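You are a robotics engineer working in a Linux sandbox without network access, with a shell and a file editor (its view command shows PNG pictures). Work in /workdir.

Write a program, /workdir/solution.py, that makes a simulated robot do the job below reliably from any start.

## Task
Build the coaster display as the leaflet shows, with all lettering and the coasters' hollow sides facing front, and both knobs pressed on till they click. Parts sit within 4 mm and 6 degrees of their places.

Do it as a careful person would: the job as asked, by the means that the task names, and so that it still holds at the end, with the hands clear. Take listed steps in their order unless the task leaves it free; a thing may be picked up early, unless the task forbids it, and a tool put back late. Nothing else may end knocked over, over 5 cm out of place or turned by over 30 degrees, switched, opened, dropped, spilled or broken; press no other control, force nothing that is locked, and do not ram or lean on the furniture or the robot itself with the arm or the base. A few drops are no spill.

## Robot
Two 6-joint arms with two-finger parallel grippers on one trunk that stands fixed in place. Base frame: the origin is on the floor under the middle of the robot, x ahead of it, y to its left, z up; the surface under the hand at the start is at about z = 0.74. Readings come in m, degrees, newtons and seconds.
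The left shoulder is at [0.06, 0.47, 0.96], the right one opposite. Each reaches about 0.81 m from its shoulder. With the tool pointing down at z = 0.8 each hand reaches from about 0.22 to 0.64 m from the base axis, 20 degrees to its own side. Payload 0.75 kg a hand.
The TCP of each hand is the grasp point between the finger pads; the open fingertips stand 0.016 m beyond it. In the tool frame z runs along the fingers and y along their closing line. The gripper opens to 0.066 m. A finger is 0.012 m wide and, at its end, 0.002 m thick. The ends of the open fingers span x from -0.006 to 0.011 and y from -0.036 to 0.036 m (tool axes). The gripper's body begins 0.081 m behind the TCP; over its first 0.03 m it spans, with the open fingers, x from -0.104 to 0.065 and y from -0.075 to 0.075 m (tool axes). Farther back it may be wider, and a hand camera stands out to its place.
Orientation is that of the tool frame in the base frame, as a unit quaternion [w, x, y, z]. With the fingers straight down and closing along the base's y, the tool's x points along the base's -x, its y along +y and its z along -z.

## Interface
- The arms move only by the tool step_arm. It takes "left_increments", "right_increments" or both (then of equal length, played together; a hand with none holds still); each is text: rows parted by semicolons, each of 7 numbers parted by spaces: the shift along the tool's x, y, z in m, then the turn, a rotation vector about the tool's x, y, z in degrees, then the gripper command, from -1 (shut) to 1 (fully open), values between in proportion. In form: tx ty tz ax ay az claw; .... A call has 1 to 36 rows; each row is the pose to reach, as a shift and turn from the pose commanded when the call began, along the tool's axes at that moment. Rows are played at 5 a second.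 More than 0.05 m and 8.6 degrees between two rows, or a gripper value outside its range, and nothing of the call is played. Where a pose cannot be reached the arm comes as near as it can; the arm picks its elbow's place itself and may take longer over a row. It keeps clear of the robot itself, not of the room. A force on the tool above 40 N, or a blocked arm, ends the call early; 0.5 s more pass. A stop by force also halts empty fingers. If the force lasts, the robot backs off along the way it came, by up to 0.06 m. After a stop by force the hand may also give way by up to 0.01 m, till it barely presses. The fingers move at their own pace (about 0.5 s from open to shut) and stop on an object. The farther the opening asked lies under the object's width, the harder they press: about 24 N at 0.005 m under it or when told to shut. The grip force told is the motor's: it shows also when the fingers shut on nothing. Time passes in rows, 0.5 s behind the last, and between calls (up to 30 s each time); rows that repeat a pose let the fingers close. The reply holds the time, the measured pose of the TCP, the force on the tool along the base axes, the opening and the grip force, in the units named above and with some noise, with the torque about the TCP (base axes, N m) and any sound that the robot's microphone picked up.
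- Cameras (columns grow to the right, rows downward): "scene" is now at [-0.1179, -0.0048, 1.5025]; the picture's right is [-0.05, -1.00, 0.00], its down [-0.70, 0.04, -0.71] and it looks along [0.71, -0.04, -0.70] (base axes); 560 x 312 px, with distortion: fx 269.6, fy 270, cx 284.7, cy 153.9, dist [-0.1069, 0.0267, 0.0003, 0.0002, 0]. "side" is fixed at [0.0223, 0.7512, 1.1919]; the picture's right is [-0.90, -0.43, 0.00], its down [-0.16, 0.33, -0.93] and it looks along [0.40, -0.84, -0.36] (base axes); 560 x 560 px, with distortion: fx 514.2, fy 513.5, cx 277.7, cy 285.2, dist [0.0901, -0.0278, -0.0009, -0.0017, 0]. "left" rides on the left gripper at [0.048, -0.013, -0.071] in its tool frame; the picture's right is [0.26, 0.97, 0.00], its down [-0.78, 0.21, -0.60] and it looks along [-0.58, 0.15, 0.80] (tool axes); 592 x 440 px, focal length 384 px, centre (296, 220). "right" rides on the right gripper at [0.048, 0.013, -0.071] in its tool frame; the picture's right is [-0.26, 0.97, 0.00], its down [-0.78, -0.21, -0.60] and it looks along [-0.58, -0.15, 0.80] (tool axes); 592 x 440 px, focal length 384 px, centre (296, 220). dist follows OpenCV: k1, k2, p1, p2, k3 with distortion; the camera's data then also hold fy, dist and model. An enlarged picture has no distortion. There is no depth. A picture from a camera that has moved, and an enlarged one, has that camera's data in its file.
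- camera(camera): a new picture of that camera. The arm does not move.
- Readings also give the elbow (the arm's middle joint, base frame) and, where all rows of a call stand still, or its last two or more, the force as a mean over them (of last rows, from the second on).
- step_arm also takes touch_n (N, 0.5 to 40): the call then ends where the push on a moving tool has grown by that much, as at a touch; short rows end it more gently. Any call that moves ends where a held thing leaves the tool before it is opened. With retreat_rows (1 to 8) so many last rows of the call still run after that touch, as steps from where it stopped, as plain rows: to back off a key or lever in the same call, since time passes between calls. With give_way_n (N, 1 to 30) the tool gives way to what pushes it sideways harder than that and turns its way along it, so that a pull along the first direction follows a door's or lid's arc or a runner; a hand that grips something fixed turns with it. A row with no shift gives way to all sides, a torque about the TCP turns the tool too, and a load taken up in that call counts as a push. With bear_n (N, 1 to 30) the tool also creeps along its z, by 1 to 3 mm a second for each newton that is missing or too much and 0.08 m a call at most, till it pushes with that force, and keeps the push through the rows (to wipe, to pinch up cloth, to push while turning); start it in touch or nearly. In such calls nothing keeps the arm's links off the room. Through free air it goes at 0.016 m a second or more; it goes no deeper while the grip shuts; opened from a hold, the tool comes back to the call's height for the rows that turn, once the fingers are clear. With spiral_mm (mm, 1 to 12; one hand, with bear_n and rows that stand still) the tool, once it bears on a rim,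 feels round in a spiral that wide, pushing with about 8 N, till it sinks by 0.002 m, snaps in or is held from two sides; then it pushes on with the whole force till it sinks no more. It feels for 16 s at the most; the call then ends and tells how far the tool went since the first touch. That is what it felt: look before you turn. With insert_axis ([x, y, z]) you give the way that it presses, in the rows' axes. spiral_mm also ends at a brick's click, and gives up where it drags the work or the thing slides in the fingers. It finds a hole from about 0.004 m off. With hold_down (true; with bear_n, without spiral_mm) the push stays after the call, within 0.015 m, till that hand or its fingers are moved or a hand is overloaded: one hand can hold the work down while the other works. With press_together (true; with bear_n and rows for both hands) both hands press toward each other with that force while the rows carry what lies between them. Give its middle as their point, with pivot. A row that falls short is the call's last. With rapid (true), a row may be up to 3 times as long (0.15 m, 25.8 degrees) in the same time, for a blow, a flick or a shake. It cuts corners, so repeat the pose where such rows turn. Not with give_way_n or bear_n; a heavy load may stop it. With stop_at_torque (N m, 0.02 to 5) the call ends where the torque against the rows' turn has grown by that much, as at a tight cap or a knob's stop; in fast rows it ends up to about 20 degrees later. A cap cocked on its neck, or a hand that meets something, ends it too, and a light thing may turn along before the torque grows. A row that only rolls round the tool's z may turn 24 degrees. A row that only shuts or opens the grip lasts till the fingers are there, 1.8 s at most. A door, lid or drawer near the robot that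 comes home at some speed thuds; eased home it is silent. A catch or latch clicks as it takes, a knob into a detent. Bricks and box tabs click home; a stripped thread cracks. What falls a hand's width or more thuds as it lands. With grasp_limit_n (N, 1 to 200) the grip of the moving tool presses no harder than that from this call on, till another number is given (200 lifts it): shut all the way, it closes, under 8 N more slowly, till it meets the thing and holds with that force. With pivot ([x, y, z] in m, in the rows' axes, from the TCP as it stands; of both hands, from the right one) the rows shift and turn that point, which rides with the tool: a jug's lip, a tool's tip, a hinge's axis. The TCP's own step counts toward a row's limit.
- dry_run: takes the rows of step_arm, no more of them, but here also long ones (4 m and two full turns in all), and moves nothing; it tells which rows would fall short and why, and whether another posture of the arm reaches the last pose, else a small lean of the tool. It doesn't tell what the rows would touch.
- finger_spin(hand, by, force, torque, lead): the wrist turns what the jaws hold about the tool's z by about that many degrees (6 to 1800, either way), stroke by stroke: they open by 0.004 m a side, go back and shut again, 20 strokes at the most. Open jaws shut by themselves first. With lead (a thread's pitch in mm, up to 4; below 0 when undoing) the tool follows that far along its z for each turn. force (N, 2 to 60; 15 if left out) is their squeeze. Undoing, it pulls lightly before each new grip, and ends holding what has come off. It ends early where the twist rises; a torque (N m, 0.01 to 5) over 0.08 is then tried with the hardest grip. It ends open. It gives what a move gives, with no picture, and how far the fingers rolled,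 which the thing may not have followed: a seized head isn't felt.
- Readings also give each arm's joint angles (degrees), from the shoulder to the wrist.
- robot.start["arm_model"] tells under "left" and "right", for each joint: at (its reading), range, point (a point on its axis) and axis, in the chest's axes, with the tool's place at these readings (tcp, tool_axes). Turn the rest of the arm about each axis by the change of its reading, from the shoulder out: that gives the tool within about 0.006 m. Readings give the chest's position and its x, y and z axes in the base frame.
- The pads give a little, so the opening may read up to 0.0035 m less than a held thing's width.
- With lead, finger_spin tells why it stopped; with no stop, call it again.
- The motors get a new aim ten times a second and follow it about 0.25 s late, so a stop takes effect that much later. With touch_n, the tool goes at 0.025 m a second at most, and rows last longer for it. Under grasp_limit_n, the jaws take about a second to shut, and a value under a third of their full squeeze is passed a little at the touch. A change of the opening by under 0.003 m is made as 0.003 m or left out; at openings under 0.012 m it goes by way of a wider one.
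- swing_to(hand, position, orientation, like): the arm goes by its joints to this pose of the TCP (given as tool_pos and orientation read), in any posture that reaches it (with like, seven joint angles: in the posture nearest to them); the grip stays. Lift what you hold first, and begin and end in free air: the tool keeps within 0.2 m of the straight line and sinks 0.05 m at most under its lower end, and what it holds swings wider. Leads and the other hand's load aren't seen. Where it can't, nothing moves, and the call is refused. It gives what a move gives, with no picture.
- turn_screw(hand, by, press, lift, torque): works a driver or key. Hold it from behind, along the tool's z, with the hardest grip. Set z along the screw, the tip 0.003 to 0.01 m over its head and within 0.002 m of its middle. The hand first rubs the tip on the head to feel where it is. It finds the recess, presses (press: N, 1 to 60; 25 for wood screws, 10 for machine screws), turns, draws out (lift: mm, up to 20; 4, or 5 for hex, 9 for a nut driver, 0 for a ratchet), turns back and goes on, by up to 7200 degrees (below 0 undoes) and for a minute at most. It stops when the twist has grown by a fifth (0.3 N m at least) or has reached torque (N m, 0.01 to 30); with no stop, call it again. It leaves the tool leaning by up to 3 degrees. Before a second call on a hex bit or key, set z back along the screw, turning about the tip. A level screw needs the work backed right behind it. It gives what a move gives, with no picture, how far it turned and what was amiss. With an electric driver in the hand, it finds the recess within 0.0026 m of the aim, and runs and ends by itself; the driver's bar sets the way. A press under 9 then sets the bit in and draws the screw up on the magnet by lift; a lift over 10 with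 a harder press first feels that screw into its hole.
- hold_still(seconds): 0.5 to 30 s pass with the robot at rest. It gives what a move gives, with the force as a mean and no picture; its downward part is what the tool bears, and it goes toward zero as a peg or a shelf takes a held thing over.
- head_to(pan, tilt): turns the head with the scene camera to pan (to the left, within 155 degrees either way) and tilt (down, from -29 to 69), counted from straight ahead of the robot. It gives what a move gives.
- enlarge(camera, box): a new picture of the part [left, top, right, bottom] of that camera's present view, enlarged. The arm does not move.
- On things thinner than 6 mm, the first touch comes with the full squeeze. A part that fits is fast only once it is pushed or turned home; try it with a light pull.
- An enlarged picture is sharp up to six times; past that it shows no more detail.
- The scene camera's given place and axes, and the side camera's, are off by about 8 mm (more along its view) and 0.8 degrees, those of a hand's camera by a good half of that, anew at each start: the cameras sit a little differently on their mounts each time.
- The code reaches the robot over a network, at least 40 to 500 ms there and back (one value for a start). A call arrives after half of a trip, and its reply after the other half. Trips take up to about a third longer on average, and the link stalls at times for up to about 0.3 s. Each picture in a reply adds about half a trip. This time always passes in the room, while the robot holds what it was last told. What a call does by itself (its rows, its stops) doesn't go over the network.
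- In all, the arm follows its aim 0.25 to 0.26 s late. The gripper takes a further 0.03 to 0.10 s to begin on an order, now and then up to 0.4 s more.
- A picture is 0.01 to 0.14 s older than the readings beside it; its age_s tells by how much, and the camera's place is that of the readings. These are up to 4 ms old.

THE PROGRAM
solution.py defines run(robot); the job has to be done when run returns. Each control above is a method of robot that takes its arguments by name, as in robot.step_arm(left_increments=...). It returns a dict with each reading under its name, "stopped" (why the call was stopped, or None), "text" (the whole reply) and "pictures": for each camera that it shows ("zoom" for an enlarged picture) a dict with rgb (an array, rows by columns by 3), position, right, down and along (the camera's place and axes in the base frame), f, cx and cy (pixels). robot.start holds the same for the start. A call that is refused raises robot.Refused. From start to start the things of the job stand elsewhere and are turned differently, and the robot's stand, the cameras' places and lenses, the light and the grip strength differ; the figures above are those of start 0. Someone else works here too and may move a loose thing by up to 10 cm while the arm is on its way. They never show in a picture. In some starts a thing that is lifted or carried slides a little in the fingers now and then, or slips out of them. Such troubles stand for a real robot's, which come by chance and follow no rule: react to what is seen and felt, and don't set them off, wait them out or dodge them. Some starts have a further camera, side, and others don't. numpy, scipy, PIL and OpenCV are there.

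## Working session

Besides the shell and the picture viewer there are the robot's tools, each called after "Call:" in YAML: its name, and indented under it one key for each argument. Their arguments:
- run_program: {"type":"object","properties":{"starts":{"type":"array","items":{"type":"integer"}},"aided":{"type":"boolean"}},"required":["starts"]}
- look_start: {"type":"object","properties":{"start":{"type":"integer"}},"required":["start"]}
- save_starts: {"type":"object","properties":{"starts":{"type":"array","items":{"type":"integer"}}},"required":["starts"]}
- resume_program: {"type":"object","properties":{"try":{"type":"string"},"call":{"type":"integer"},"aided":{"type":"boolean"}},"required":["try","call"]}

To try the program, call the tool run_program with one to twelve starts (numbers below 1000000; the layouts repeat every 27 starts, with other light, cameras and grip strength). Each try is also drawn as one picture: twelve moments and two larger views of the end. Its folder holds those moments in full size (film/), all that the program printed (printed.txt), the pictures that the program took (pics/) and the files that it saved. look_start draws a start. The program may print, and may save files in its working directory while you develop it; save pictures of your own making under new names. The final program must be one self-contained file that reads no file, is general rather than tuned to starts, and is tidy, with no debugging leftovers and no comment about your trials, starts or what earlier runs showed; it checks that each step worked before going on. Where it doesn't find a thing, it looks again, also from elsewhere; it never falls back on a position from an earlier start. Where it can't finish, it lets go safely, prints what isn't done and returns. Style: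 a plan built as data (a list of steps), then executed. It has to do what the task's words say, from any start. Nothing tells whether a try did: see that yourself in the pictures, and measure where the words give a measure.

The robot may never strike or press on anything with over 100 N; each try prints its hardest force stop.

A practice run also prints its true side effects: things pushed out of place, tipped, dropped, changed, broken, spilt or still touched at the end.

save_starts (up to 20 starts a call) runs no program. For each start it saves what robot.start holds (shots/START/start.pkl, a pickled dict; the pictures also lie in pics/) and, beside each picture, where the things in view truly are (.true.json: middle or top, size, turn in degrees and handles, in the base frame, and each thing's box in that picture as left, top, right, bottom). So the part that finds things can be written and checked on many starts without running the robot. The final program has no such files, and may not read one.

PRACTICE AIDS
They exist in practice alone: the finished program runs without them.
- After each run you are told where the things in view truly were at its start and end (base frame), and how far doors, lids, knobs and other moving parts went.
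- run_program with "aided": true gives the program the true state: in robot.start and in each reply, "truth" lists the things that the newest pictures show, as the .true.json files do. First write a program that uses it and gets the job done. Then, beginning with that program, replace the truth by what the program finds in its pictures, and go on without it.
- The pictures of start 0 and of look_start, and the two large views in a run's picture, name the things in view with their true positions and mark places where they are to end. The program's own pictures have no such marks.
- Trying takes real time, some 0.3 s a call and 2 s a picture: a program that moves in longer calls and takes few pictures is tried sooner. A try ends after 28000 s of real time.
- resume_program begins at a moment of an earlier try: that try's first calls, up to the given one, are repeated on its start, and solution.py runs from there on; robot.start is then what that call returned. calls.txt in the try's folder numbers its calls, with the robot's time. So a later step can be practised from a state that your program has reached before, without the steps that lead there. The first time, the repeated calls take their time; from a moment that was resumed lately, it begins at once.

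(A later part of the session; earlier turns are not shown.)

```bash
cd /workdir; cat src/40_arm.py src/50_bench.py
```

```text
# ---------------------------------------------------------------------------
# The arms
# ---------------------------------------------------------------------------

ELBOW_OFFSET, LINK, HAND_LENGTH = 0.0595, 0.3, 0.2
JOINT_STEPS = np.array([[0, 0, 0], [0, 0, 0], [ELBOW_OFFSET, 0, LINK],
                        [0, 0, LINK], [0, 0, 0], [0, 0, HAND_LENGTH]])
JOINT_AXES = np.array([Z, Y, Y, Z, Y, Z])
JOINT_LOW = np.array([-100, -80, 24, -165, 12, -168]) * DEG
JOINT_HIGH = np.array([120, 66, 160, 165, 120, 168]) * DEG
JOINT_STIFFNESS = np.array([67, 250, 230, 63, 160, 31])                # N m per radian
MOST_LEAD = 6.8 * DEG                                                   # an arm that trails by more is blocked
FULL_OPENING = 0.066
LEVEL_JOINTS = np.array([1, 0, 0, 0, 0, 1], bool)
HOME = np.array([0, -31, 112, 0, 99, 0]) * DEG

FINGER = np.vstack([block((-4.5, 9.5), (-1, 3), (17, 17.5)), block((-22, 23), (3, 25), (-36, -35)),
                    block((-29, 29), (4, 28), (-58, -48)), block((-20, 20), (5, 28), (-75, -74))])
FINGERS = [Shape([(None, FINGER * [1, side, 1])]) for side in (1, -1)]
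PALM = Shape([(None, block((-22, 32), (-78, 78), (-101, -76))),
              (None, block((-41, 20), (-31, 31), (-215, -98))),
              (None, block((-112, -39), (-24, 24), (-140, -94))),
              (None, block((30, 68), (-28, 28), (-98, -83)))])
FOREARM = Shape([(None, block((-36, 36), (-36, 36), (-330, 0)))])
# Balls (x, y, z, radius) that fill a finger and the rest of the hand.
FINGER_BALLS = np.array([
    (x + side * (width - radius), y, z, radius) for side in (-1, 0, 1)
    for x, width, y, z, radius in [
        (2.5, 6, 1, 15, 1), (2.5, 7.5, 2.3, 10, 1.8), (2, 9.5, 3.7, 4, 2.8), (2, 12, 5.7, -4, 4.2),
        (1, 15, 8, -14, 6), (1, 19, 11, -26, 8), (0, 24, 14, -40, 10), (0, 28, 15, -54, 11),
        (0, 20, 16, -68, 11)]]) * MM
PALM_BALLS = np.array(
    [(x, y, -87, 14) for x in (-8, 18) for y in span(66, 16.5)]
    + [(-14, 0, -116, 34), (-88, 0, -117, 30), (-55, 0, -125, 22), (53, 8, -82, 16),
       (53, -8, -82, 16), (0, 0, -160, 34), (0, 0, -200, 34)]) * MM


def joint_frames(q):
    """Frames of the six joints seen from the shoulder; the last one is the tool's."""
    steps = pose(JOINT_STEPS, JOINT_AXES * q[..., None])
    for joint in range(1, 6):
        steps[..., joint, :, :] = steps[..., joint - 1, :, :] @ steps[..., joint, :, :]
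    return steps


def forward(q):
    return joint_frames(q)[..., 5, :, :]


def inverse(T):
    """Joint angles for tool poses seen from the shoulder; the elbow's is 0 if out of reach."""
    x, y, z = np.moveaxis(T[..., :3, 3] - HAND_LENGTH * T[..., :3, 2], -1, 0)
    upper, crook = np.hypot(ELBOW_OFFSET, LINK), np.arctan2(ELBOW_OFFSET, LINK)
    cosine = (x * x + y * y + z * z - upper ** 2 - LINK ** 2) / (2 * upper * LINK)
    bend = np.arccos(np.clip(cosine, -1, 1))
    yaw = np.arctan2(y, x)
    lift = (np.arctan2(np.hypot(x, y), z) - crook
            - np.arctan2(LINK * np.sin(bend), upper + LINK * np.cos(bend)))
    forearm = pose(turn=yaw[..., None] * Z) @ pose(turn=(lift + bend + crook)[..., None] * Y)
    W = inv(forearm) @ T
    return np.stack([yaw, lift, np.where(cosine > 1, 0, bend + crook),
                     np.arctan2(W[..., 1, 2], W[..., 0, 2]), np.arccos(np.clip(W[..., 2, 2], -1, 1)),
                     np.arctan2(W[..., 2, 1], -W[..., 2, 0])], -1)


def jacobian(q):
    frames = joint_frames(q)
    axes = np.einsum("jab,jb->ja", frames[:, :3, :3], JOINT_AXES)
    return np.hstack([np.cross(axes, frames[5, :3, 3] - frames[:, :3, 3]), axes]).T


def joint_room(q):
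    """The angle by which the nearest joint is short of the end of its useful range."""
    return np.minimum(q - JOINT_LOW, JOINT_HIGH - q).min(-1)


def shoulder_load(q):
    """The arm's weight on the shoulder's lifting joint: about 1 when it is stretched out."""
    outward = joint_frames(q * [0, 1, 1, 1, 1, 1])[..., 0, 3]
    return (outward @ [0, 0, 1, 0, 1, 0.4])[..., None]


def sag(q):
    """By how much the joints hang behind their aims, friction apart."""
    return ([0, 0, 0.55, 0, 0, 0] + shoulder_load(q) * [0, 1.27, 0, 0, 0, 0]) * DEG


def sticking(q):
    """By how much more an aim must lead before its joint moves."""
    return ([0.3, 0.27, 0.25, 0.13, 0.2, 0.3] + shoulder_load(q) * [0, 0.47, 0, 0, 0, 0]) * DEG


class Arm:
    """One arm: its readings, its calibration and what it holds."""

    def __init__(self, side, start):
        sign = SIDES[side]
        self.side = side
        self.signs = np.array([-sign, 1, 1, -sign, 1, -sign])
        self.shoulder = pose([0.06, 0.47 * sign, 0.96])
        self.held = self.hold = self.in_hand = self.origin = self.target = self.white = None
        self.read(start)
        self.stated_mount = (at(yaw=-14.87 * sign) @ pose([0.0497, 0, -0.071], -36.66 * DEG * Y)
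                             @ at(yaw=90))
        self.set_errors(np.zeros(18))
        self.aim = self.q.copy()
        self.stuck, self.lead = np.zeros(6), -sag(self.q)
        self.gap = FULL_OPENING

    def read(self, reply):
        """Takes the readings; the tool's place refines the rounded joint angles."""
        q = np.delete(reply[self.side + "_joint angles"], 2) * DEG * self.signs
        miss = reply[self.side + "_tool_pos"] - (self.shoulder @ forward(q))[:3, 3]
        J = jacobian(q)[:3]
        self.q = q + J.T @ np.linalg.solve(J @ J.T + 0.01 * np.eye(3), miss)
        self.opening = reply[self.side + "_opening"]
        self.force = np.array(reply[self.side + "_wrist_force"])

    def read_picture(self, picture):
        """Takes the joint angles from the stated place of the hand camera, which is fresher."""
        q = inverse(inv(self.shoulder) @ stated_pose(picture) @ inv(self.stated_mount))
        if abs(q - self.q).max() < 3 * DEG:
            self.q = q

    def set_errors(self, errors):
        """The joints' zero errors, then the shoulder's and the camera's misplacements."""
        self.errors, self.zero = errors, errors[:6]
        self.T = self.shoulder @ untwist(errors[6:12])
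        self.mount = self.stated_mount @ untwist(errors[12:])

    def tool(self, q=None):
        return self.T @ forward((self.q if q is None else q) + self.zero)

    def solve(self, T):
        return inverse(inv(self.T) @ T) - self.zero

    def square_held(self):
        """The pads centre and square a held part, so it can be off its hold only along them."""
        self.in_hand = untwist(twist(self.in_hand @ self.hold) * [1, 0, 1, 0, 1, 0]) @ inv(self.hold)

    def calibrate(self, views):
        """Fits the arm's errors to views of its camera, whose poses have been measured."""
        floor = np.diag(np.repeat([0.3 * MM, 0.06 * DEG], 3) ** 2)
        angles, cameras = np.array([view.q for view in views]), np.array([view.T for view in views])
        scales = inv(np.linalg.cholesky([view.covariance + floor for view in views]))
        spread = np.r_[np.full(6, 2 * DEG), np.repeat([12 * MM, DEG, 5 * MM, 0.5 * DEG], 3)]

        def misses(errors):
            self.set_errors(errors * spread)
            off = twist(inv(cameras) @ self.tool(angles) @ self.mount)
            return np.r_[np.einsum("nab,nb->na", scales, off).ravel(), errors]

        best = least_squares(misses, self.errors / spread, loss="soft_l1", f_scale=2, ftol=1e-4)
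        self.set_errors(best.x * spread)

    def bodies(self):
        """The hand and forearm as bodies that hide things and stand in the way."""
        frames = self.T @ joint_frames(self.q + self.zero)
        fingers = [Body(shape, frames[5] @ pose(Y * side * self.opening / 2))
                   for shape, side in zip(FINGERS, (1, -1))]
        return fingers + [Body(PALM, frames[5]), Body(FOREARM, frames[3])]

    def balls(self, q, opening):
        """Centres and radii of balls that fill the hand and forearm, for rows of joint angles."""
        frames = self.T @ joint_frames(q + self.zero)
        finger = FINGER_BALLS + [0, opening / 2, 0, 0]
        hand = np.vstack([finger, finger * [1, -1, 1, 1], PALM_BALLS])
        forearm = np.outer(np.linspace(-0.3, -0.04, 7), Z)
        centres = np.hstack([carry(frames[:, 5], hand[:, :3]), carry(frames[:, 3], forearm)])
        return centres, np.r_[hand[:, 3], np.full(7, 38 * MM)]

    def yielding(self, force):
        """How far the aim must lead the joints for the tool to push with this force."""
        return jacobian(self.q)[:3].T @ (force @ self.T[:3, :3]) / JOINT_STIFFNESS

    def rows(self, aims):
        """The text of step_arm's rows for these joint aims, which become the last ones given."""
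        steps = twist(inv(forward(self.aim)) @ forward(aims)) / np.repeat([1, DEG], 3)
        for aim, band in zip(aims, sticking(aims)):
            self.stuck = np.clip(self.stuck + (aim - self.aim) / band, -1, 1)
            self.aim = aim.copy()
        claw = np.clip(2 * self.gap / FULL_OPENING - 1, -1, 1)
        return "; ".join(" ".join(f"{value:.6f}" for value in (*step, claw)) for step in steps)


def paced(paths, pace):
    """Cuts paths of joint angles, played together, into rows no longer than pace."""
    corners = np.arange(len(paths[0]))
    fine = np.linspace(0, corners[-1], 24 * corners[-1] + 1)

    def along(path, places):
        return np.column_stack([np.interp(places, corners, joint) for joint in np.transpose(path)])

    cost = 1e-9
    for path in paths:
        q = along(path, fine)
        steps = twist(inv(forward(q[:-1])) @ forward(q[1:]))
        turn = np.maximum(norm(steps[:, 3:]), abs(np.diff(q, axis=0)).max(1))
        cost = np.maximum(cost, np.maximum(norm(steps[:, :3]) / pace, turn / min(7 * DEG, 4 * pace)))
    total = np.r_[0, np.cumsum(cost)]
    places = np.interp(np.linspace(0, total[-1], int(total[-1]) + 2)[1:], total, fine)
    return [along(path, places) for path in paths]


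class Machine:
    """The link to the robot, and the arms' elementary moves."""

    def __init__(self, robot):
        self.robot = robot
        self.arms = [Arm(side, robot.start) for side in SIDES]
        self.clicked = False

    def call(self, control, **arguments):
        try:
            reply = getattr(self.robot, control)(**arguments)
        except self.robot.Refused as refusal:
            raise Failed(f"{control} was refused: {refusal}") from refusal
        if "left_tool_pos" in reply:
            for arm in self.arms:
                arm.read(reply)
        sounds = reply["text"].lower().partition("heard:")[2].split("\n")[0]
        self.clicked |= "snap" in sounds or "click" in sounds
        return reply

    def swing(self, arm, q):
        """Goes to joint angles by swing_to, after which the arm's aim is known exactly."""
        T = arm.shoulder @ forward(q)
        quaternion = np.roll(Rotation.from_matrix(T[:3, :3]).as_quat(), 1)
        self.call("swing_to", hand=arm.side, position=T[:3, 3].tolist(),
                  orientation=quaternion.tolist(), like=np.insert(q * arm.signs / DEG, 2, 0).tolist())
        arm.aim = q.copy()

    def play(self, ways, pace=0.04, rest=1):
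        """Leads each arm's aim through the joint angles given for it."""
        paths = paced([[arm.aim, *way] for arm, way in ways.items()], pace)
        paths = [np.vstack([path] + [path[-1]] * rest) for path in paths]
        for first in range(0, len(paths[0]), 36):
            self.send({arm: path[first:first + 36] for arm, path in zip(ways, paths)})

    def send(self, rows):
        reply = self.call("step_arm", **{arm.side + "_increments": arm.rows(aims) for arm, aims in rows.items()})
        if reply["stopped"]:
            for arm in rows:
                arm.aim = arm.q - sag(arm.q)
            raise Failed(f"the move was stopped: {reply['stopped']}")

    def grip(self, arms, gap):
        """Opens or shuts the fingers to a gap; 0 grips."""
        for arm in arms:
            arm.gap = gap
        self.play({arm: [arm.aim] for arm in arms}, rest=3)

    def steer(self, arm, way, pace):
        """Moves the joints along a way, with the aim leading by what friction and sag take."""
        way = np.array(way)
        if joint_room(way).min() < -6 * DEG or abs(np.diff([arm.q, *way], axis=0)).max() > 1:
            raise Failed(f"the {arm.side} arm cannot reach that far")
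        change = way[-1] - arm.q
        turning = (abs(change) > 0.08 * DEG) * (np.sign(change) - arm.stuck)
        self.play({arm: way + arm.aim - arm.q + turning * sticking(arm.q)}, pace)
        arm.lead = arm.aim - arm.q

    def glide(self, arm, T, pace=0.012):
        """Moves the tool straight to T."""
        count = 2 + int(norm((T - arm.tool())[:3, 3]) / 0.015)
        self.steer(arm, arm.solve(between(arm.tool(), T, np.arange(1, count + 1) / count)), pace)

    def lift(self, arm, height):
        """Raises the tool straight up, and makes sure that it has got there."""
        goal = shifted(arm.tool(), Z * height)
        for _ in range(3):
            self.glide(arm, goal, 0.005)
            if (goal - arm.tool())[2, 3] < 7 * MM:
                return
        raise Failed(f"the {arm.side} hand does not rise")

    def touch_down(self, arm):
        """Lowers the tool till it, or what it holds, rests on something."""
        goal = arm.tool()
        while goal[2, 3] > TABLE_TOP and arm.force[2] < 8 and (arm.tool() - goal)[2, 3] < 15 * MM:
            goal = shifted(goal, -Z * 5 * MM)
            self.play({arm: [arm.solve(goal) - sag(arm.q)]}, 0.005)

    def creep(self, arm, T, learning=0.2):
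        """Goes on a short way from a glide, precisely.

        The joints that bear weight keep their lead, which is learnt slowly, as they move in jerks.
        The others get a brief push and are then left at ease.
        """
        goal = arm.solve(T)
        end = goal + arm.lead * ~LEVEL_JOINTS
        wanted = abs(goal - arm.q) > 0.13 * sticking(goal) * [1, 1, 1, 1, 1, 4]
        pushed = end + 0.8 * sticking(goal) * np.sign(goal - arm.q) * wanted
        ramp = np.where(LEVEL_JOINTS, pushed, np.linspace(arm.aim, end, 4)[1:])
        self.send({arm: np.vstack([ramp, end])})
        arm.lead = arm.lead + learning * (goal - arm.q)

    def push(self, arm, T, forces, pace=0.006):
        """Aims at T and adds these forces, one after the other."""
        self.play({arm: [arm.solve(T) + arm.lead * ~LEVEL_JOINTS + arm.yielding(force)
                         for force in forces]}, pace)

    def relax(self, arms):
        """Takes the lead out of the aims, so that the hands push on nothing."""
        self.play({arm: [arm.q - sag(arm.q)] for arm in arms}, 0.005, rest=2)


# ---------------------------------------------------------------------------
# The model of the bench, and how it is kept up to date
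# ---------------------------------------------------------------------------

SEEN = 0.4


class Bench:
    """All things on the table, and the cameras that watch them."""

    def __init__(self, machine):
        self.machine, self.arms = machine, machine.arms
        self.things = {}
        self.lens = self.head = self.white = self.table = None

    def __getitem__(self, name):
        return self.things[name]

    def add(self, name, kind, shape, T):
        self.things[name] = Body(shape, T, name, kind, self.things.get("board"))
        return self.things[name]

    def scene(self):
        """Everything that can hide something, with held parts where their hands are."""
        for arm in self.arms:
            if arm.held:
                arm.held.T = arm.tool() @ arm.in_hand
        return [*self.things.values(), *(body for arm in self.arms for body in arm.bodies())]

    # Pictures

    def turn_head(self, pan, tilt):
        self.machine.call("head_to", pan=pan, tilt=tilt)
        self.lens = self.machine.call("camera", camera="scene")["pictures"]["scene"]
        self.head = stated_pose(self.lens)

    def zoom(self, points, margin=0.025):
        """An enlarged picture of the head camera that takes in these points."""
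        lens = self.lens
        local = carry(inv(self.head), points)
        rays = local[:, :2] / local[:, 2:]
        squared = np.minimum((rays * rays).sum(1, keepdims=True), 1.5)
        k1, k2 = lens.get("dist", (0, 0))[:2]
        pixels = lens["f"] * rays * (1 + k1 * squared + k2 * squared ** 2) + [lens["cx"], lens["cy"]]
        size = np.array(lens["rgb"].shape[1::-1])
        extent = np.ptp(pixels, axis=0) + 2 * margin * lens["f"] / local[:, 2].mean()
        half = size * np.clip((extent / size).max(), 1 / 6, 1) / 2
        middle = np.clip((pixels.min(0) + pixels.max(0)) / 2, half, size - half)
        box = [int(round(value)) for value in (*(middle - half), *(middle + half))]
        picture = self.machine.call("enlarge", camera="scene", box=box)["pictures"]["zoom"]
        if self.white is None:
            self.white = white_of(picture["rgb"])
        return View(picture, self.head, self.white)

    def hand_view(self, arm):
        picture = self.machine.call("camera", camera=arm.side)["pictures"][arm.side]
        arm.read_picture(picture)
        if arm.white is None:
            arm.white = white_of(picture["rgb"])
        return View(picture, arm.tool() @ arm.mount, arm.white)

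    def overview(self):
        """Enlarged pictures that cover the board and the table beside it."""
        board = self["board"].T
        return [self.zoom(carry(board, block((x - 90, x + 90), (y - 160, y + 160), (0, 50)) * MM))
                for x in (-90, 100) for y in (-300, 0, 300)]

    # Finding things

    def search(self, views, body, centres, reach, turn):
        """Finds an upright body within reach (mm) and turn (degrees) of some places; gives its score."""
        hands = [other for other in self.scene() if not other.kind]
        start, results = body.T, []
        for centre, yaw in itertools.product(centres, span(turn, 10)):
            body.T = pose(np.r_[centre[:2], start[2, 3]], Z * (heading(start) + yaw * DEG))
            for steps in ((reach, 5, min(turn, 4), 2), ((8, 8), 1.5, min(turn, 3), 0.5)):
                motion, score = sweep(views, [body], hands, flat_motions(body.T[:3, 3], *steps))
                body.T = motion @ body.T
            results.append((score, body.T))
        score, body.T = max(results, key=lambda result: result[0])
        return score

    def stand(self, body, view):
        """Sets a body on what is under it, and keeps it on a view's line of sight."""
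        board, ray = self["board"], body.middle - view.T[:3, 3]
        if body.kind == "plinth":
            bases = [(board, PLINTH_HEIGHT)]
        else:
            bases = [(body.base, 0), (board, 0), (self.table, -BOARD_THICKNESS)]
        for body.base, height in bases:
            body.T = shifted(body.T, ray * (body.base.T[2, 3] + height * MM - body.T[2, 3]) / ray[2])
            if clearance((body.T[:3, 3] - Z * 3 * MM)[None, None], np.zeros(1), [body.base])[0] < 0:
                return

    def on_board(self, xs, ys):
        return carry(self["board"].T, grid(xs, ys, [0]) * MM)

    def survey(self):
        """Finds the board and all parts, and calibrates the head camera on them."""
        top = TABLE_TOP / MM + BOARD_THICKNESS
        self.things = {}
        board = self.add("board", "board", BOARD, at(450, 0, top))
        wide = [self.zoom(block((200, 720), (-560, 560), (top, top + 60)) * MM)]
        if self.search(wide, board, [board.middle], (140, 160), 14) < 0.2:
            return False
        fit(wide, [board], self.scene(), [Free([board], board.T, (20, 20, 0), (0, 0, 2)),
                                          Free(wide, self.head, 8, 0.8)], 6)
        self.head, self.table = wide[0].T, Body(SURROUNDINGS, board.T)
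        views = self.overview()
        self.name_racked_parts(views)
        wide = [self.zoom(board.points, 0.05)]
        for name, shape in (("riser", RISER), ("sign", SIGN)):
            self.search(wide, self.add(name, name, shape, board.T), [board.middle], (200, 130), 24)
        self.find_plinth(wide)
        self.find_knobs(wide)
        for reach in (10, 5):
            for name in ("riser", "sign", "knob 1", "knob 2"):
                self.stand(self[name], wide[0])
            self.adjust(views, [Free(views, self.head, 8, 0.8)], reach)
            self.head, self.table.T = views[0].T, board.T
        print('  survey', {n: round(float(agreement(views, b, self.scene())), 2) for n, b in self.things.items()})
        return (all(agreement(views, body, self.scene()) > SEEN for body in self.things.values()
                    if body.kind != "knob") and self.read_sign(views))

    def is_loose(self, body):
        """Whether a thing merely stands on something, where anyone may move it."""
        if body.kind == "knob":
            return body.base is not None and body.base.kind != "post"
        return body.kind in ("plinth", "riser", "sign") and body.base in (self["board"], self.table)

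    def follow(self, body, views=None, centres=None):
        """Looks for a loose thing around its place in the model; tells whether it has been moved."""
        before, riders = body.T, self.pile(body)[1:]
        views = views or [self.zoom(body.points, 0.12)]
        scene = self.scene()
        for twin in self.things.values():
            if twin.kind == body.kind == "knob" and twin is not body:
                views[0].blot("pink", twin.points)
        staying = sweep(views, [body], scene, flat_motions(body.middle, (4, 4), 1))[1]
        moved = self.search(views, body, [before[:3, 3]] if centres is None else centres,
                            (115, 115), 34 * (body.kind != "knob"))
        print('   follow', body.name, '%.2f %.2f' % (staying, moved), mmdeg(inv(before) @ body.T))
        shift = norm(body.points - carry(before, body.shape.points)).max()
        if moved < max(0.3, staying) or shift < 7 * MM:
            body.T = before
            return False
        if body.kind != "board":
            self.stand(body, views[0])
        fit(views, [body], scene, [self.play_of(body)])
        for rider in riders:
            rider.T = body.T @ inv(before) @ rider.T
        return True

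    def review(self):
        """Brings the whole model up to date, with the hands out of the way."""
        for body in self.things.values():
            if body.kind == "board" or self.is_loose(body):
                self.follow(body)
        views = self.overview()
        self.adjust(views, [], 8)
        return views

    def adjust(self, views, frees, reach):
        """Fits all resting things, and the given frees, to the views."""
        board, *parts = self.things.values()
        frees = [*frees, Free([board, *parts], board.T, (10, 10, 0), (0, 0, 1)), *map(self.play_of, parts)]
        return fit(views, self.things.values(), self.scene(), frees, reach)

    def look(self, arm, part, goal=None, reach=8):
        """Corrects the arm, the part that it handles and the bench, from two fresh pictures.

        Returns how well the part's outline then agrees with them.
        """
        view = self.hand_view(arm)
        if arm.held:
            arm.square_held()
        scene = self.scene()
        points = part.points if goal is None else np.vstack([part.points, carry(goal, part.shape.points)])
        views = [view, self.zoom(points)]
        self.blot_dark(views)
        frees = [Free([arm, view] + [arm.held] * bool(arm.held), arm.tool(), 1, 0.2),
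                 Free(self.pile(self["board"]), self["board"].T, (1.5, 1.5, 0), (0, 0, 0.2)),
                 Free(self.pile(self["plinth"]), self["plinth"].T, (1, 1, 0.1), (0.02, 0.02, 0.2)),
                 self.play_in_hand(arm) if part is arm.held else self.play_of(part)]
        if part.kind == "knob":
            frees += [self.play_of(self[f"post {number}"]) for number in (1, 2)]
        fit(views, self.things.values(), scene, frees, reach)
        if part is arm.held:
            self.find_in_hand(arm, views, scene)
        return agreement(views, part, scene)

    def blot_dark(self, views):
        """Keeps the plinth's slots and the hands from being taken for the black tile."""
        dark = [carry(self["plinth"].T, mark) for mark in PLINTH.marks]
        dark += [carry(body.T, solid) for arm in self.arms for body in arm.bodies()[:3]
                 for solid in body.shape.solids]
        for view, points in itertools.product(views, dark):
            if view.shows(points).any():
                view.blot("black", points)

    def find_in_hand(self, arm, views, scene):
        """Tries whether the held part has slid or turned between the pads."""
        part, tool = arm.held, arm.tool()
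        good, count = matches(views, part, scene)
        options = [(good + max(0.08 * count, 12), part.T)]
        if good < 0.88 * count:
            turns = span(24, 3) * DEG * (part.kind not in ("coaster", "knob"))
            slides = untwist(grid(span(18, 3) * MM, [0], span(18, 3) * MM, [0], set(turns), [0]))
            swept = sweep(views, [part], scene, tool @ slides @ inv(tool), 3)[0]
            for part.T in np.array([swept, at(z=-14), at(z=-7), at(z=7)]) @ part.T:
                fit(views, [part], scene, [self.play_in_hand(arm)], 10)
                found, among = matches(views, part, scene)
                options.append((found * min(1, count / among), part.T))
        part.T = max(options, key=lambda option: option[0])[1]
        if part.T is not options[0][1]: print('slide', part.name, count, np.array([o[0] for o in options]), mmdeg(inv(options[0][1]) @ part.T))
        arm.in_hand = inv(tool) @ part.T

    def play_in_hand(self, arm):
        """How far a held part may be from where the model has it: most of all along the pads."""
        part, tool = arm.held, arm.tool()
        frame = shifted(part.T, tool[:3, 3] - part.T[:3, 3])
        closing = abs(tool[:3, 1] @ frame[:3, :3])
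        turn = (1 + 3 * closing) * (1 - KINDS[part.kind].axis) * (0.3 if part.kind == "knob" else 1)
        return Free([part], frame, 2 - 1.6 * closing, turn)

    def pile(self, body):
        """A body and all that rests on it."""
        return [body] + [upper for other in self.things.values() if other.base is body
                         for upper in self.pile(other)]

    def overhang(self):
        """By how much the plinth's farther feet stand beyond the edge of the board."""
        return (inv(self["board"].T) @ self["plinth"].T)[0, 3] + (FEET - BOARD_HALF[0]) * MM

    def play_of(self, body):
        """How far a resting body may be from where the model has it."""
        if body.kind == "plinth":
            nearer_feet = body.T @ at(-FEET * np.sign(body.T[0, 0]), 0, -PLINTH_HEIGHT)
            tilt = 4 if self.overhang() > -12 * MM else 0.02
            return Free([body], nearer_feet, (5, 5, 0.2), (0.02, tilt, 2))
        shift, turn = {
            "coaster": ((1, 2, 0.3), (0, 1, 0.5)), "tile": ((1, 1, 0.3), (0.2, 2, 1)),
            "post": ((0.7, 0.7, 0.3), (1, 1, 0)), "knob": ((5, 5, 0), 0),
        }.get(body.kind, ((5, 5, 0), (0, 0, 2)))
        return Free([body], body.T, shift, turn)

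    def name_racked_parts(self, views):
        """Tells by their paint which coaster and which tile stands in which slot."""
        board = self["board"].T
        for kind, shape_of, paints, slots in (("coaster", coaster_shape, COLOURS, COASTER_RACK),
                                              ("tile", tile_shape, ("black", "white"), TILE_RACK)):
            parts = [self.add(f"{paint} {kind}", kind, shape_of(paint), board @ slot)
                     for paint, slot in zip(paints, slots)]
            scores = np.zeros((len(slots), len(slots)))
            for place, stand_in in enumerate(parts):
                for line in outlines(views, [stand_in], self.scene()):
                    pixels = (line.pixels(stand_in.T) - 6 * line.normals)[None]
                    scores[:, place] += [line.view.likeness(paint, pixels).sum() for paint in paints]
            order = max(itertools.permutations(range(len(slots))),
                        key=lambda order: scores[range(len(slots)), order].sum())
            for part, place in zip(parts, order):
                part.T = board @ slots[place]
        for number, slot in enumerate(POST_STAND, 1):
            self.add(f"post {number}", "post", POST, board @ slot)

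    def read_sign(self, views):
        """Turns the sign's model round if its near face has no lettering; false if that is hidden."""
        sign = self["sign"]
        face = carry(sign.T, grid([-10], span(110, 1), np.arange(12, 29)) * MM)
        levels = []
        for view in views:
            seen = face[view.shows(face) & ~hidden(view.T[:3, 3], face, self.scene())]
            if len(seen):
                levels.extend(view.colours(view.project(seen)[0][None])[0].min(1))
        if len(levels) < 500:
            return False
        dark, light = np.percentile(levels, (15, 90))
        print('  sign', dark, light, len(levels))
        if light < 2.3 * dark + 0.03:
            sign.T = sign.T @ at(yaw=180)
        return True

    def find_plinth(self, views):
        board, results = self["board"], []
        plinth = self.add("plinth", "plinth", PLINTH, board.T)
        for yaw in (0, 180):
            plinth.T = board.T @ at(z=PLINTH_HEIGHT, yaw=yaw)
            score = self.search(views, plinth, self.on_board([60], [0]), (160, 110), 24)
            results.append((score, plinth.T))
        plinth.T = max(results, key=lambda result: result[0])[1]

    def find_knobs(self, views):
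        board = self["board"]
        for number in (1, 2):
            knob = self.add(f"knob {number}", "knob", KNOB, board.T)
            self.search(views, knob, self.on_board([0], [330]), (150, 200), 0)
            for view in views:
                view.blot("pink", knob.points)
        first, second = self["knob 1"], self["knob 2"]
        first.T, second.T = sorted((first.T, second.T), key=lambda T: T[1, 3])
```

```bash
cd /workdir; cat src/60_paths.py src/70_choice.py
```

```text
# ---------------------------------------------------------------------------
# Clear paths
# ---------------------------------------------------------------------------

ROBOT_PLATE = Shape([(None, block((-300, 205), (-650, 650), (700, 840)))])
SURROUNDINGS = Shape([(None, block((-220, 600), (-800, 800), (-60, -BOARD_THICKNESS))),
                      (None, block((245, 450), (-330, 330), (-BOARD_THICKNESS, 280)))])


def skin(shape, spacing=0.008):
    """Points all over the edges of a shape."""
    counts = (norm(shape.b - shape.a) / spacing).astype(int) + 2
    points = np.vstack([np.linspace(a, b, n) for a, b, n in zip(shape.a, shape.b, counts)])
    return points[np.unique((points / spacing * 1.5).round(), axis=0, return_index=True)[1]]


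class Space:
    """Where one arm, and what it holds, may be."""

    def __init__(self, bench, arm, ignore=(), opening=None, alone=False):
        self.arm = arm
        self.opening = arm.opening if opening is None else opening
        self.load = np.zeros((0, 3))
        if arm.held and not alone:
            self.load, ignore = carry(arm.in_hand, skin(arm.held.shape)), (arm.held, *ignore)
        bench.scene()
        self.obstacles = [body for body in bench.things.values() if body not in ignore]
        self.obstacles += [Body(ROBOT_PLATE, np.eye(4)), bench.table]
        if not alone:
            self.obstacles += [body for other in bench.arms if other is not arm for body in other.bodies()]

    def gaps(self, q):
        """The least gap to anything, for each row of joint angles."""
        centres, radii = self.arm.balls(q, self.opening)
        centres = np.hstack([centres, carry(self.arm.tool(q), self.load)])
        return clearance(centres, np.r_[radii, np.zeros(len(self.load))], self.obstacles)

    def route(self, goal, margin=0.03):
        """Joint angles that lead from where the arm is to the goal, clear of everything."""
        start = self.arm.q
        ends = self.arm.tool(np.array([start, goal]))[:, :3, 3]
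        end_gaps = self.gaps(np.array([start, goal]))

        def clear(a, b):
            q = paced([[a, b]], 0.012)[0]
            away = norm(self.arm.tool(q)[:, None, :3, 3] - ends)
            wanted = np.minimum(margin, (end_gaps - 0.3 * abs(end_gaps) - 1 * MM + 0.2 * away).min(1))
            return all((self.gaps(q[part]) >= wanted[part]).all()
                       for part in (slice(3, None, 6), slice(None)) if len(q[part]))

        def escapes(q):
            """Ways out of an end, straight up or back, each as a list that starts at the end."""
            tool = self.arm.tool(q)
            outs = self.arm.solve(np.array([shifted(tool @ at(z=-back), Z * up * MM) for back, up in (
                (0, 40), (0, 90), (0, 150), (50, 0), (50, 70), (100, 0))]))
            return [[q]] + [[q, out] for out in outs
                            if joint_room(out) > 0 and abs(out - q).max() < 1 and clear(q, out)]

        def length(way):
            return norm(np.diff(way, axis=0)).sum()

        if clear(start, goal):
            return [goal]
        trees = [escapes(start), escapes(goal)]
        for first, last in sorted(itertools.product(*trees), key=lambda two: length(two[0] + two[1][::-1])):
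            if clear(first[-1], last[-1]):
                return first[1:] + last[::-1]
        random = np.random.default_rng(0)
        for turn in range(1200):
            sample = random.uniform(JOINT_LOW, JOINT_HIGH)
            sample += random.uniform(0, 0.8) * (random.choice([start, goal, HOME]) - sample)
            branch = min(trees[turn % 2], key=lambda way: norm(way[-1] - sample))
            node = branch[-1] + (sample - branch[-1]) * min(1, 0.6 / norm(sample - branch[-1]))
            if clear(branch[-1], node):
                trees[turn % 2].append(branch + [node])
                other = min(trees[1 - turn % 2], key=lambda way: norm(way[-1] - node))
                if clear(node, other[-1]):
                    way = (branch + [node] + other[::-1])[::-1 if turn % 2 else 1]
                    for index in range(len(way) - 2, 0, -1):
                        if clear(way[index - 1], way[index + 1]):
                            del way[index]
                    return way[1:]
        print('goal', goal.tolist(), end_gaps)
        raise Failed(f"the {self.arm.side} arm has no clear way")


def travel(bench, arm, goal):
    """Takes an arm to these joint angles by a clear way."""
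    arm.set_errors(arm.errors)
    pace = 0.03 if arm.held else 0.045
    way = paced([[arm.q, *Space(bench, arm).route(goal)]], 0.8 * pace)[0]
    rising = (np.diff([arm.q, *way], axis=0) < 0) * [0, 1, 0, 0, 0, 0]
    bench.machine.play({arm: way - sag(way) - rising * sticking(way)}, pace)


def viewpoints(bench, arm, point, count):
    """Joint angles, unlike one another, from which the hand camera sees about that point."""
    random = np.random.default_rng(1)
    target = point + random.uniform(-1, 1, (3000, 3)) * [0.05, 0.08, 0]
    eye = random.uniform([0.26, -0.05, 0.96], [0.58, 0.36, 1.12], (3000, 3)) * [1, SIDES[arm.side], 1]
    along = unit(target - eye)
    right = unit(np.cross(random.normal(size=(3000, 3)), along))
    cameras = pose(eye)
    cameras[:, :3, :3] = np.stack([right, np.cross(along, right), along], -1)
    q = arm.solve(cameras @ pose(turn=-X * 12 * DEG) @ inv(arm.mount))
    q = q[(joint_room(q) > 5 * DEG) & (arm.tool(q)[:, 2, 2] < -0.25)]
    q = q[Space(bench, arm).gaps(q) > 0.039]
    weights = np.array([3, 2, 2, 1, 1.5, 0.7])
    chosen = [q[norm((q - arm.q) * weights).argmin()]]
    while len(chosen) < count:
        chosen.append(q[norm((q[:, None] - chosen) * weights).min(1).argmax()])
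    tour = [chosen.pop(0)]
    while chosen:
        tour.append(chosen.pop(norm(np.array(chosen) - tour[-1]).argmin()))
    return tour


def sight_bench(bench, arm):
    """Views of the bench from many postures of an arm, which is calibrated roughly on the way."""
    things, shots = list(bench.things.values()), []
    for q in viewpoints(bench, arm, bench["plinth"].middle + Y * SIDES[arm.side] * 0.05, 12):
        travel(bench, arm, q)
        view = bench.hand_view(arm)
        reach = 9 if len(shots) < 3 else 3
        turns = grid(span(reach, 0.5), span(reach, 0.5), span(reach * 0.7, 2)) * DEG
        motion, _ = sweep([view], things, bench.scene(), view.T @ pose(turn=turns) @ inv(view.T), 3)
        view.T = inv(motion) @ view.T
        for pixels in (14, 6):
            covariance = fit([view], things, bench.scene(), [Free([view], view.T, 15, 3)], pixels)
        if agreement([view], bench["plinth"], bench.scene()) > 0.45:
            view.covariance, view.q = covariance, arm.q
            shots.append(view)
            arm.calibrate(shots)
    travel(bench, arm, HOME)
    if len(shots) < 6:
        raise Failed(f"the {arm.side} hand camera did not see the bench well enough")
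    return shots


def calibrate(bench):
    """Finds the errors of the arms and of the head camera, in one fit to many pictures."""
    shots = {arm: sight_bench(bench, arm) for arm in bench.arms}
    views, overview = [view for some in shots.values() for view in some], bench.overview()
    for reach in (5, 4):
        frees = [Free([view], view.T, 5, 1) for view in views] + [Free(overview, overview[0].T, 5, 0.5)]
        bench.adjust(views + overview, frees, reach)
    bench.head = overview[0].T
    for arm in bench.arms:
        arm.calibrate(shots[arm])


# ---------------------------------------------------------------------------
# Choosing hands, grasps and resting places
# ---------------------------------------------------------------------------

BACK_OFF = at(z=-45)
HOVER = 18 * MM


def strain(arm, tools):
    """How awkward these tool poses are for an arm; infinite where it cannot take them."""
    q = arm.solve(tools)
    room = joint_room(q)
    stretch = np.maximum(0, 1 - (q[..., 2] - JOINT_LOW[2]) / (35 * DEG))
    camera_level = 1 + (tools @ arm.mount)[..., 2, 2]
    cost = (3 * stretch ** 2 + 2 * np.maximum(0, 1 - room / (15 * DEG)) ** 2
            + 0.6 * (1 + tools[..., 2, 2]) + 0.6 * camera_level ** 2)
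    return np.where(room > 0, cost, np.inf)


def visit_costs(bench, arm, kind, tools, ignore):
    """The cost of taking or leaving a part with the tool at each of these poses."""
    stages = np.array([tools, tools @ BACK_OFF, shifted(tools, Z * (kind.sink * MM + HOVER))])
    cost, q = strain(arm, stages).max(0), arm.solve(stages)
    cost[abs(q - q[0]).max((0, -1)) > 50 * DEG] = np.inf
    fine = np.isfinite(cost)
    if fine.any():
        around = Space(bench, arm, ignore, kind.gap, alone=True)
        gap = np.min([around.gaps(stage[fine]) for stage in q], axis=0)
        tightness = 3 * np.maximum(0, 1 - gap / (12 * MM)) ** 2 + 3 * np.maximum(0, 2 - gap / MM)
        cost[fine] += np.where(gap > -2 * MM, tightness, np.inf)
    return cost


@dataclass
class Place:
    """A pose on a base, and how deep (m) a part goes in to get there."""
    base: Body
    seat: np.ndarray
    sink: float = 0.0

    @property
    def T(self):
        return self.base.T @ self.seat


@dataclass
class Carry:
    """A way to bring a part to a place: the arm, and its hold on the part at the start."""
    cost: float = np.inf
    arm: Arm = None
    hold: np.ndarray = None
    place: Place = None


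def cheapest(ways):
    return min(ways, key=lambda way: way.cost, default=Carry())


def best_carry(bench, part, start, place, ignore=()):
    kind, ways = KINDS[part.kind], []
    for arm in bench.arms:
        take = visit_costs(bench, arm, kind, start @ kind.holds, [part])
        if np.isfinite(take).any():
            leave = visit_costs(bench, arm, kind, place.T @ kind.holds, [part, *ignore])
            higher = (kind.grasps[:, 2, 3] - kind.grasps[0, 2, 3]) / MM
            total = take + leave.min(1, keepdims=True) + kind.shallow * higher[:, None]
            ways.append(Carry(total.min(), arm, kind.holds.reshape(-1, 4, 4)[total.argmin()], place))
    return cheapest(ways)


def is_free(bench, part, place):
    """Whether a part would stand in a place with room between it and all other things."""
    margin = 3 * MM if place.sink else 15 * MM
    points = carry(place.T, skin(part.shape))
    points[:, 2] = np.maximum(points[:, 2], points[:, 2].min() + place.sink + margin + 10 * MM)
    others = [body for body in bench.things.values() if body is not part]
    return clearance(points[None], np.zeros(len(points)), others)[0] > margin


def best_stopover(bench, part, spots, place, ignore=()):
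    """The carry to that one of the free spots from which the part gets on best to its place."""
    ways = [best_carry(bench, part, part.T, spot) for spot in spots if is_free(bench, part, spot)]
    for way in ways:
        if np.isfinite(way.cost):
            way.cost += best_carry(bench, part, way.place.T, place, ignore).cost
    return cheapest(ways)


def best_handle(bench, arm, goal, handles):
    """A handle of the plinth on an arm's own side, and a hold on it that serves up to the goal."""
    plinth, options = bench["plinth"], []
    stages = between(plinth.T, goal, np.linspace(0, 1, 4))
    outward = plinth.T[:3, 1] * np.sign(plinth.T[1, 1]) * SIDES[arm.side]
    for rank, handle in enumerate(handles):
        holds = handle.holds.reshape(-1, 4, 4)
        holds = holds[clearance(carry(plinth.T @ holds, PALM_BALLS[:, :3]), PALM_BALLS[:, 3], [plinth]) > 4 * MM]
        cost = np.max([visit_costs(bench, arm, handle, T @ holds, [plinth]) for T in stages], axis=0)
        q = arm.solve(stages[:, None] @ holds)
        cost[abs(np.diff(q, axis=0)).max((0, 2)) > 25 * DEG] = np.inf
        centres, radii = arm.balls(q[0], handle.gap)
        cost[((centres - plinth.middle) @ outward - radii).min(1) < 8 * MM] = np.inf
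        cost += 1.5 * (rank + abs(holds[:, 1, 1]))
        options.append((cost.min(), handle, holds[cost.argmin()]))
    print(arm.side, [float(round(c, 1)) for c, _, h in options])
    cost, handle, hold = min(options, key=lambda option: option[0])
    if not np.isfinite(cost):
        raise Failed(f"the {arm.side} hand cannot reach the plinth")
    return handle, hold
```

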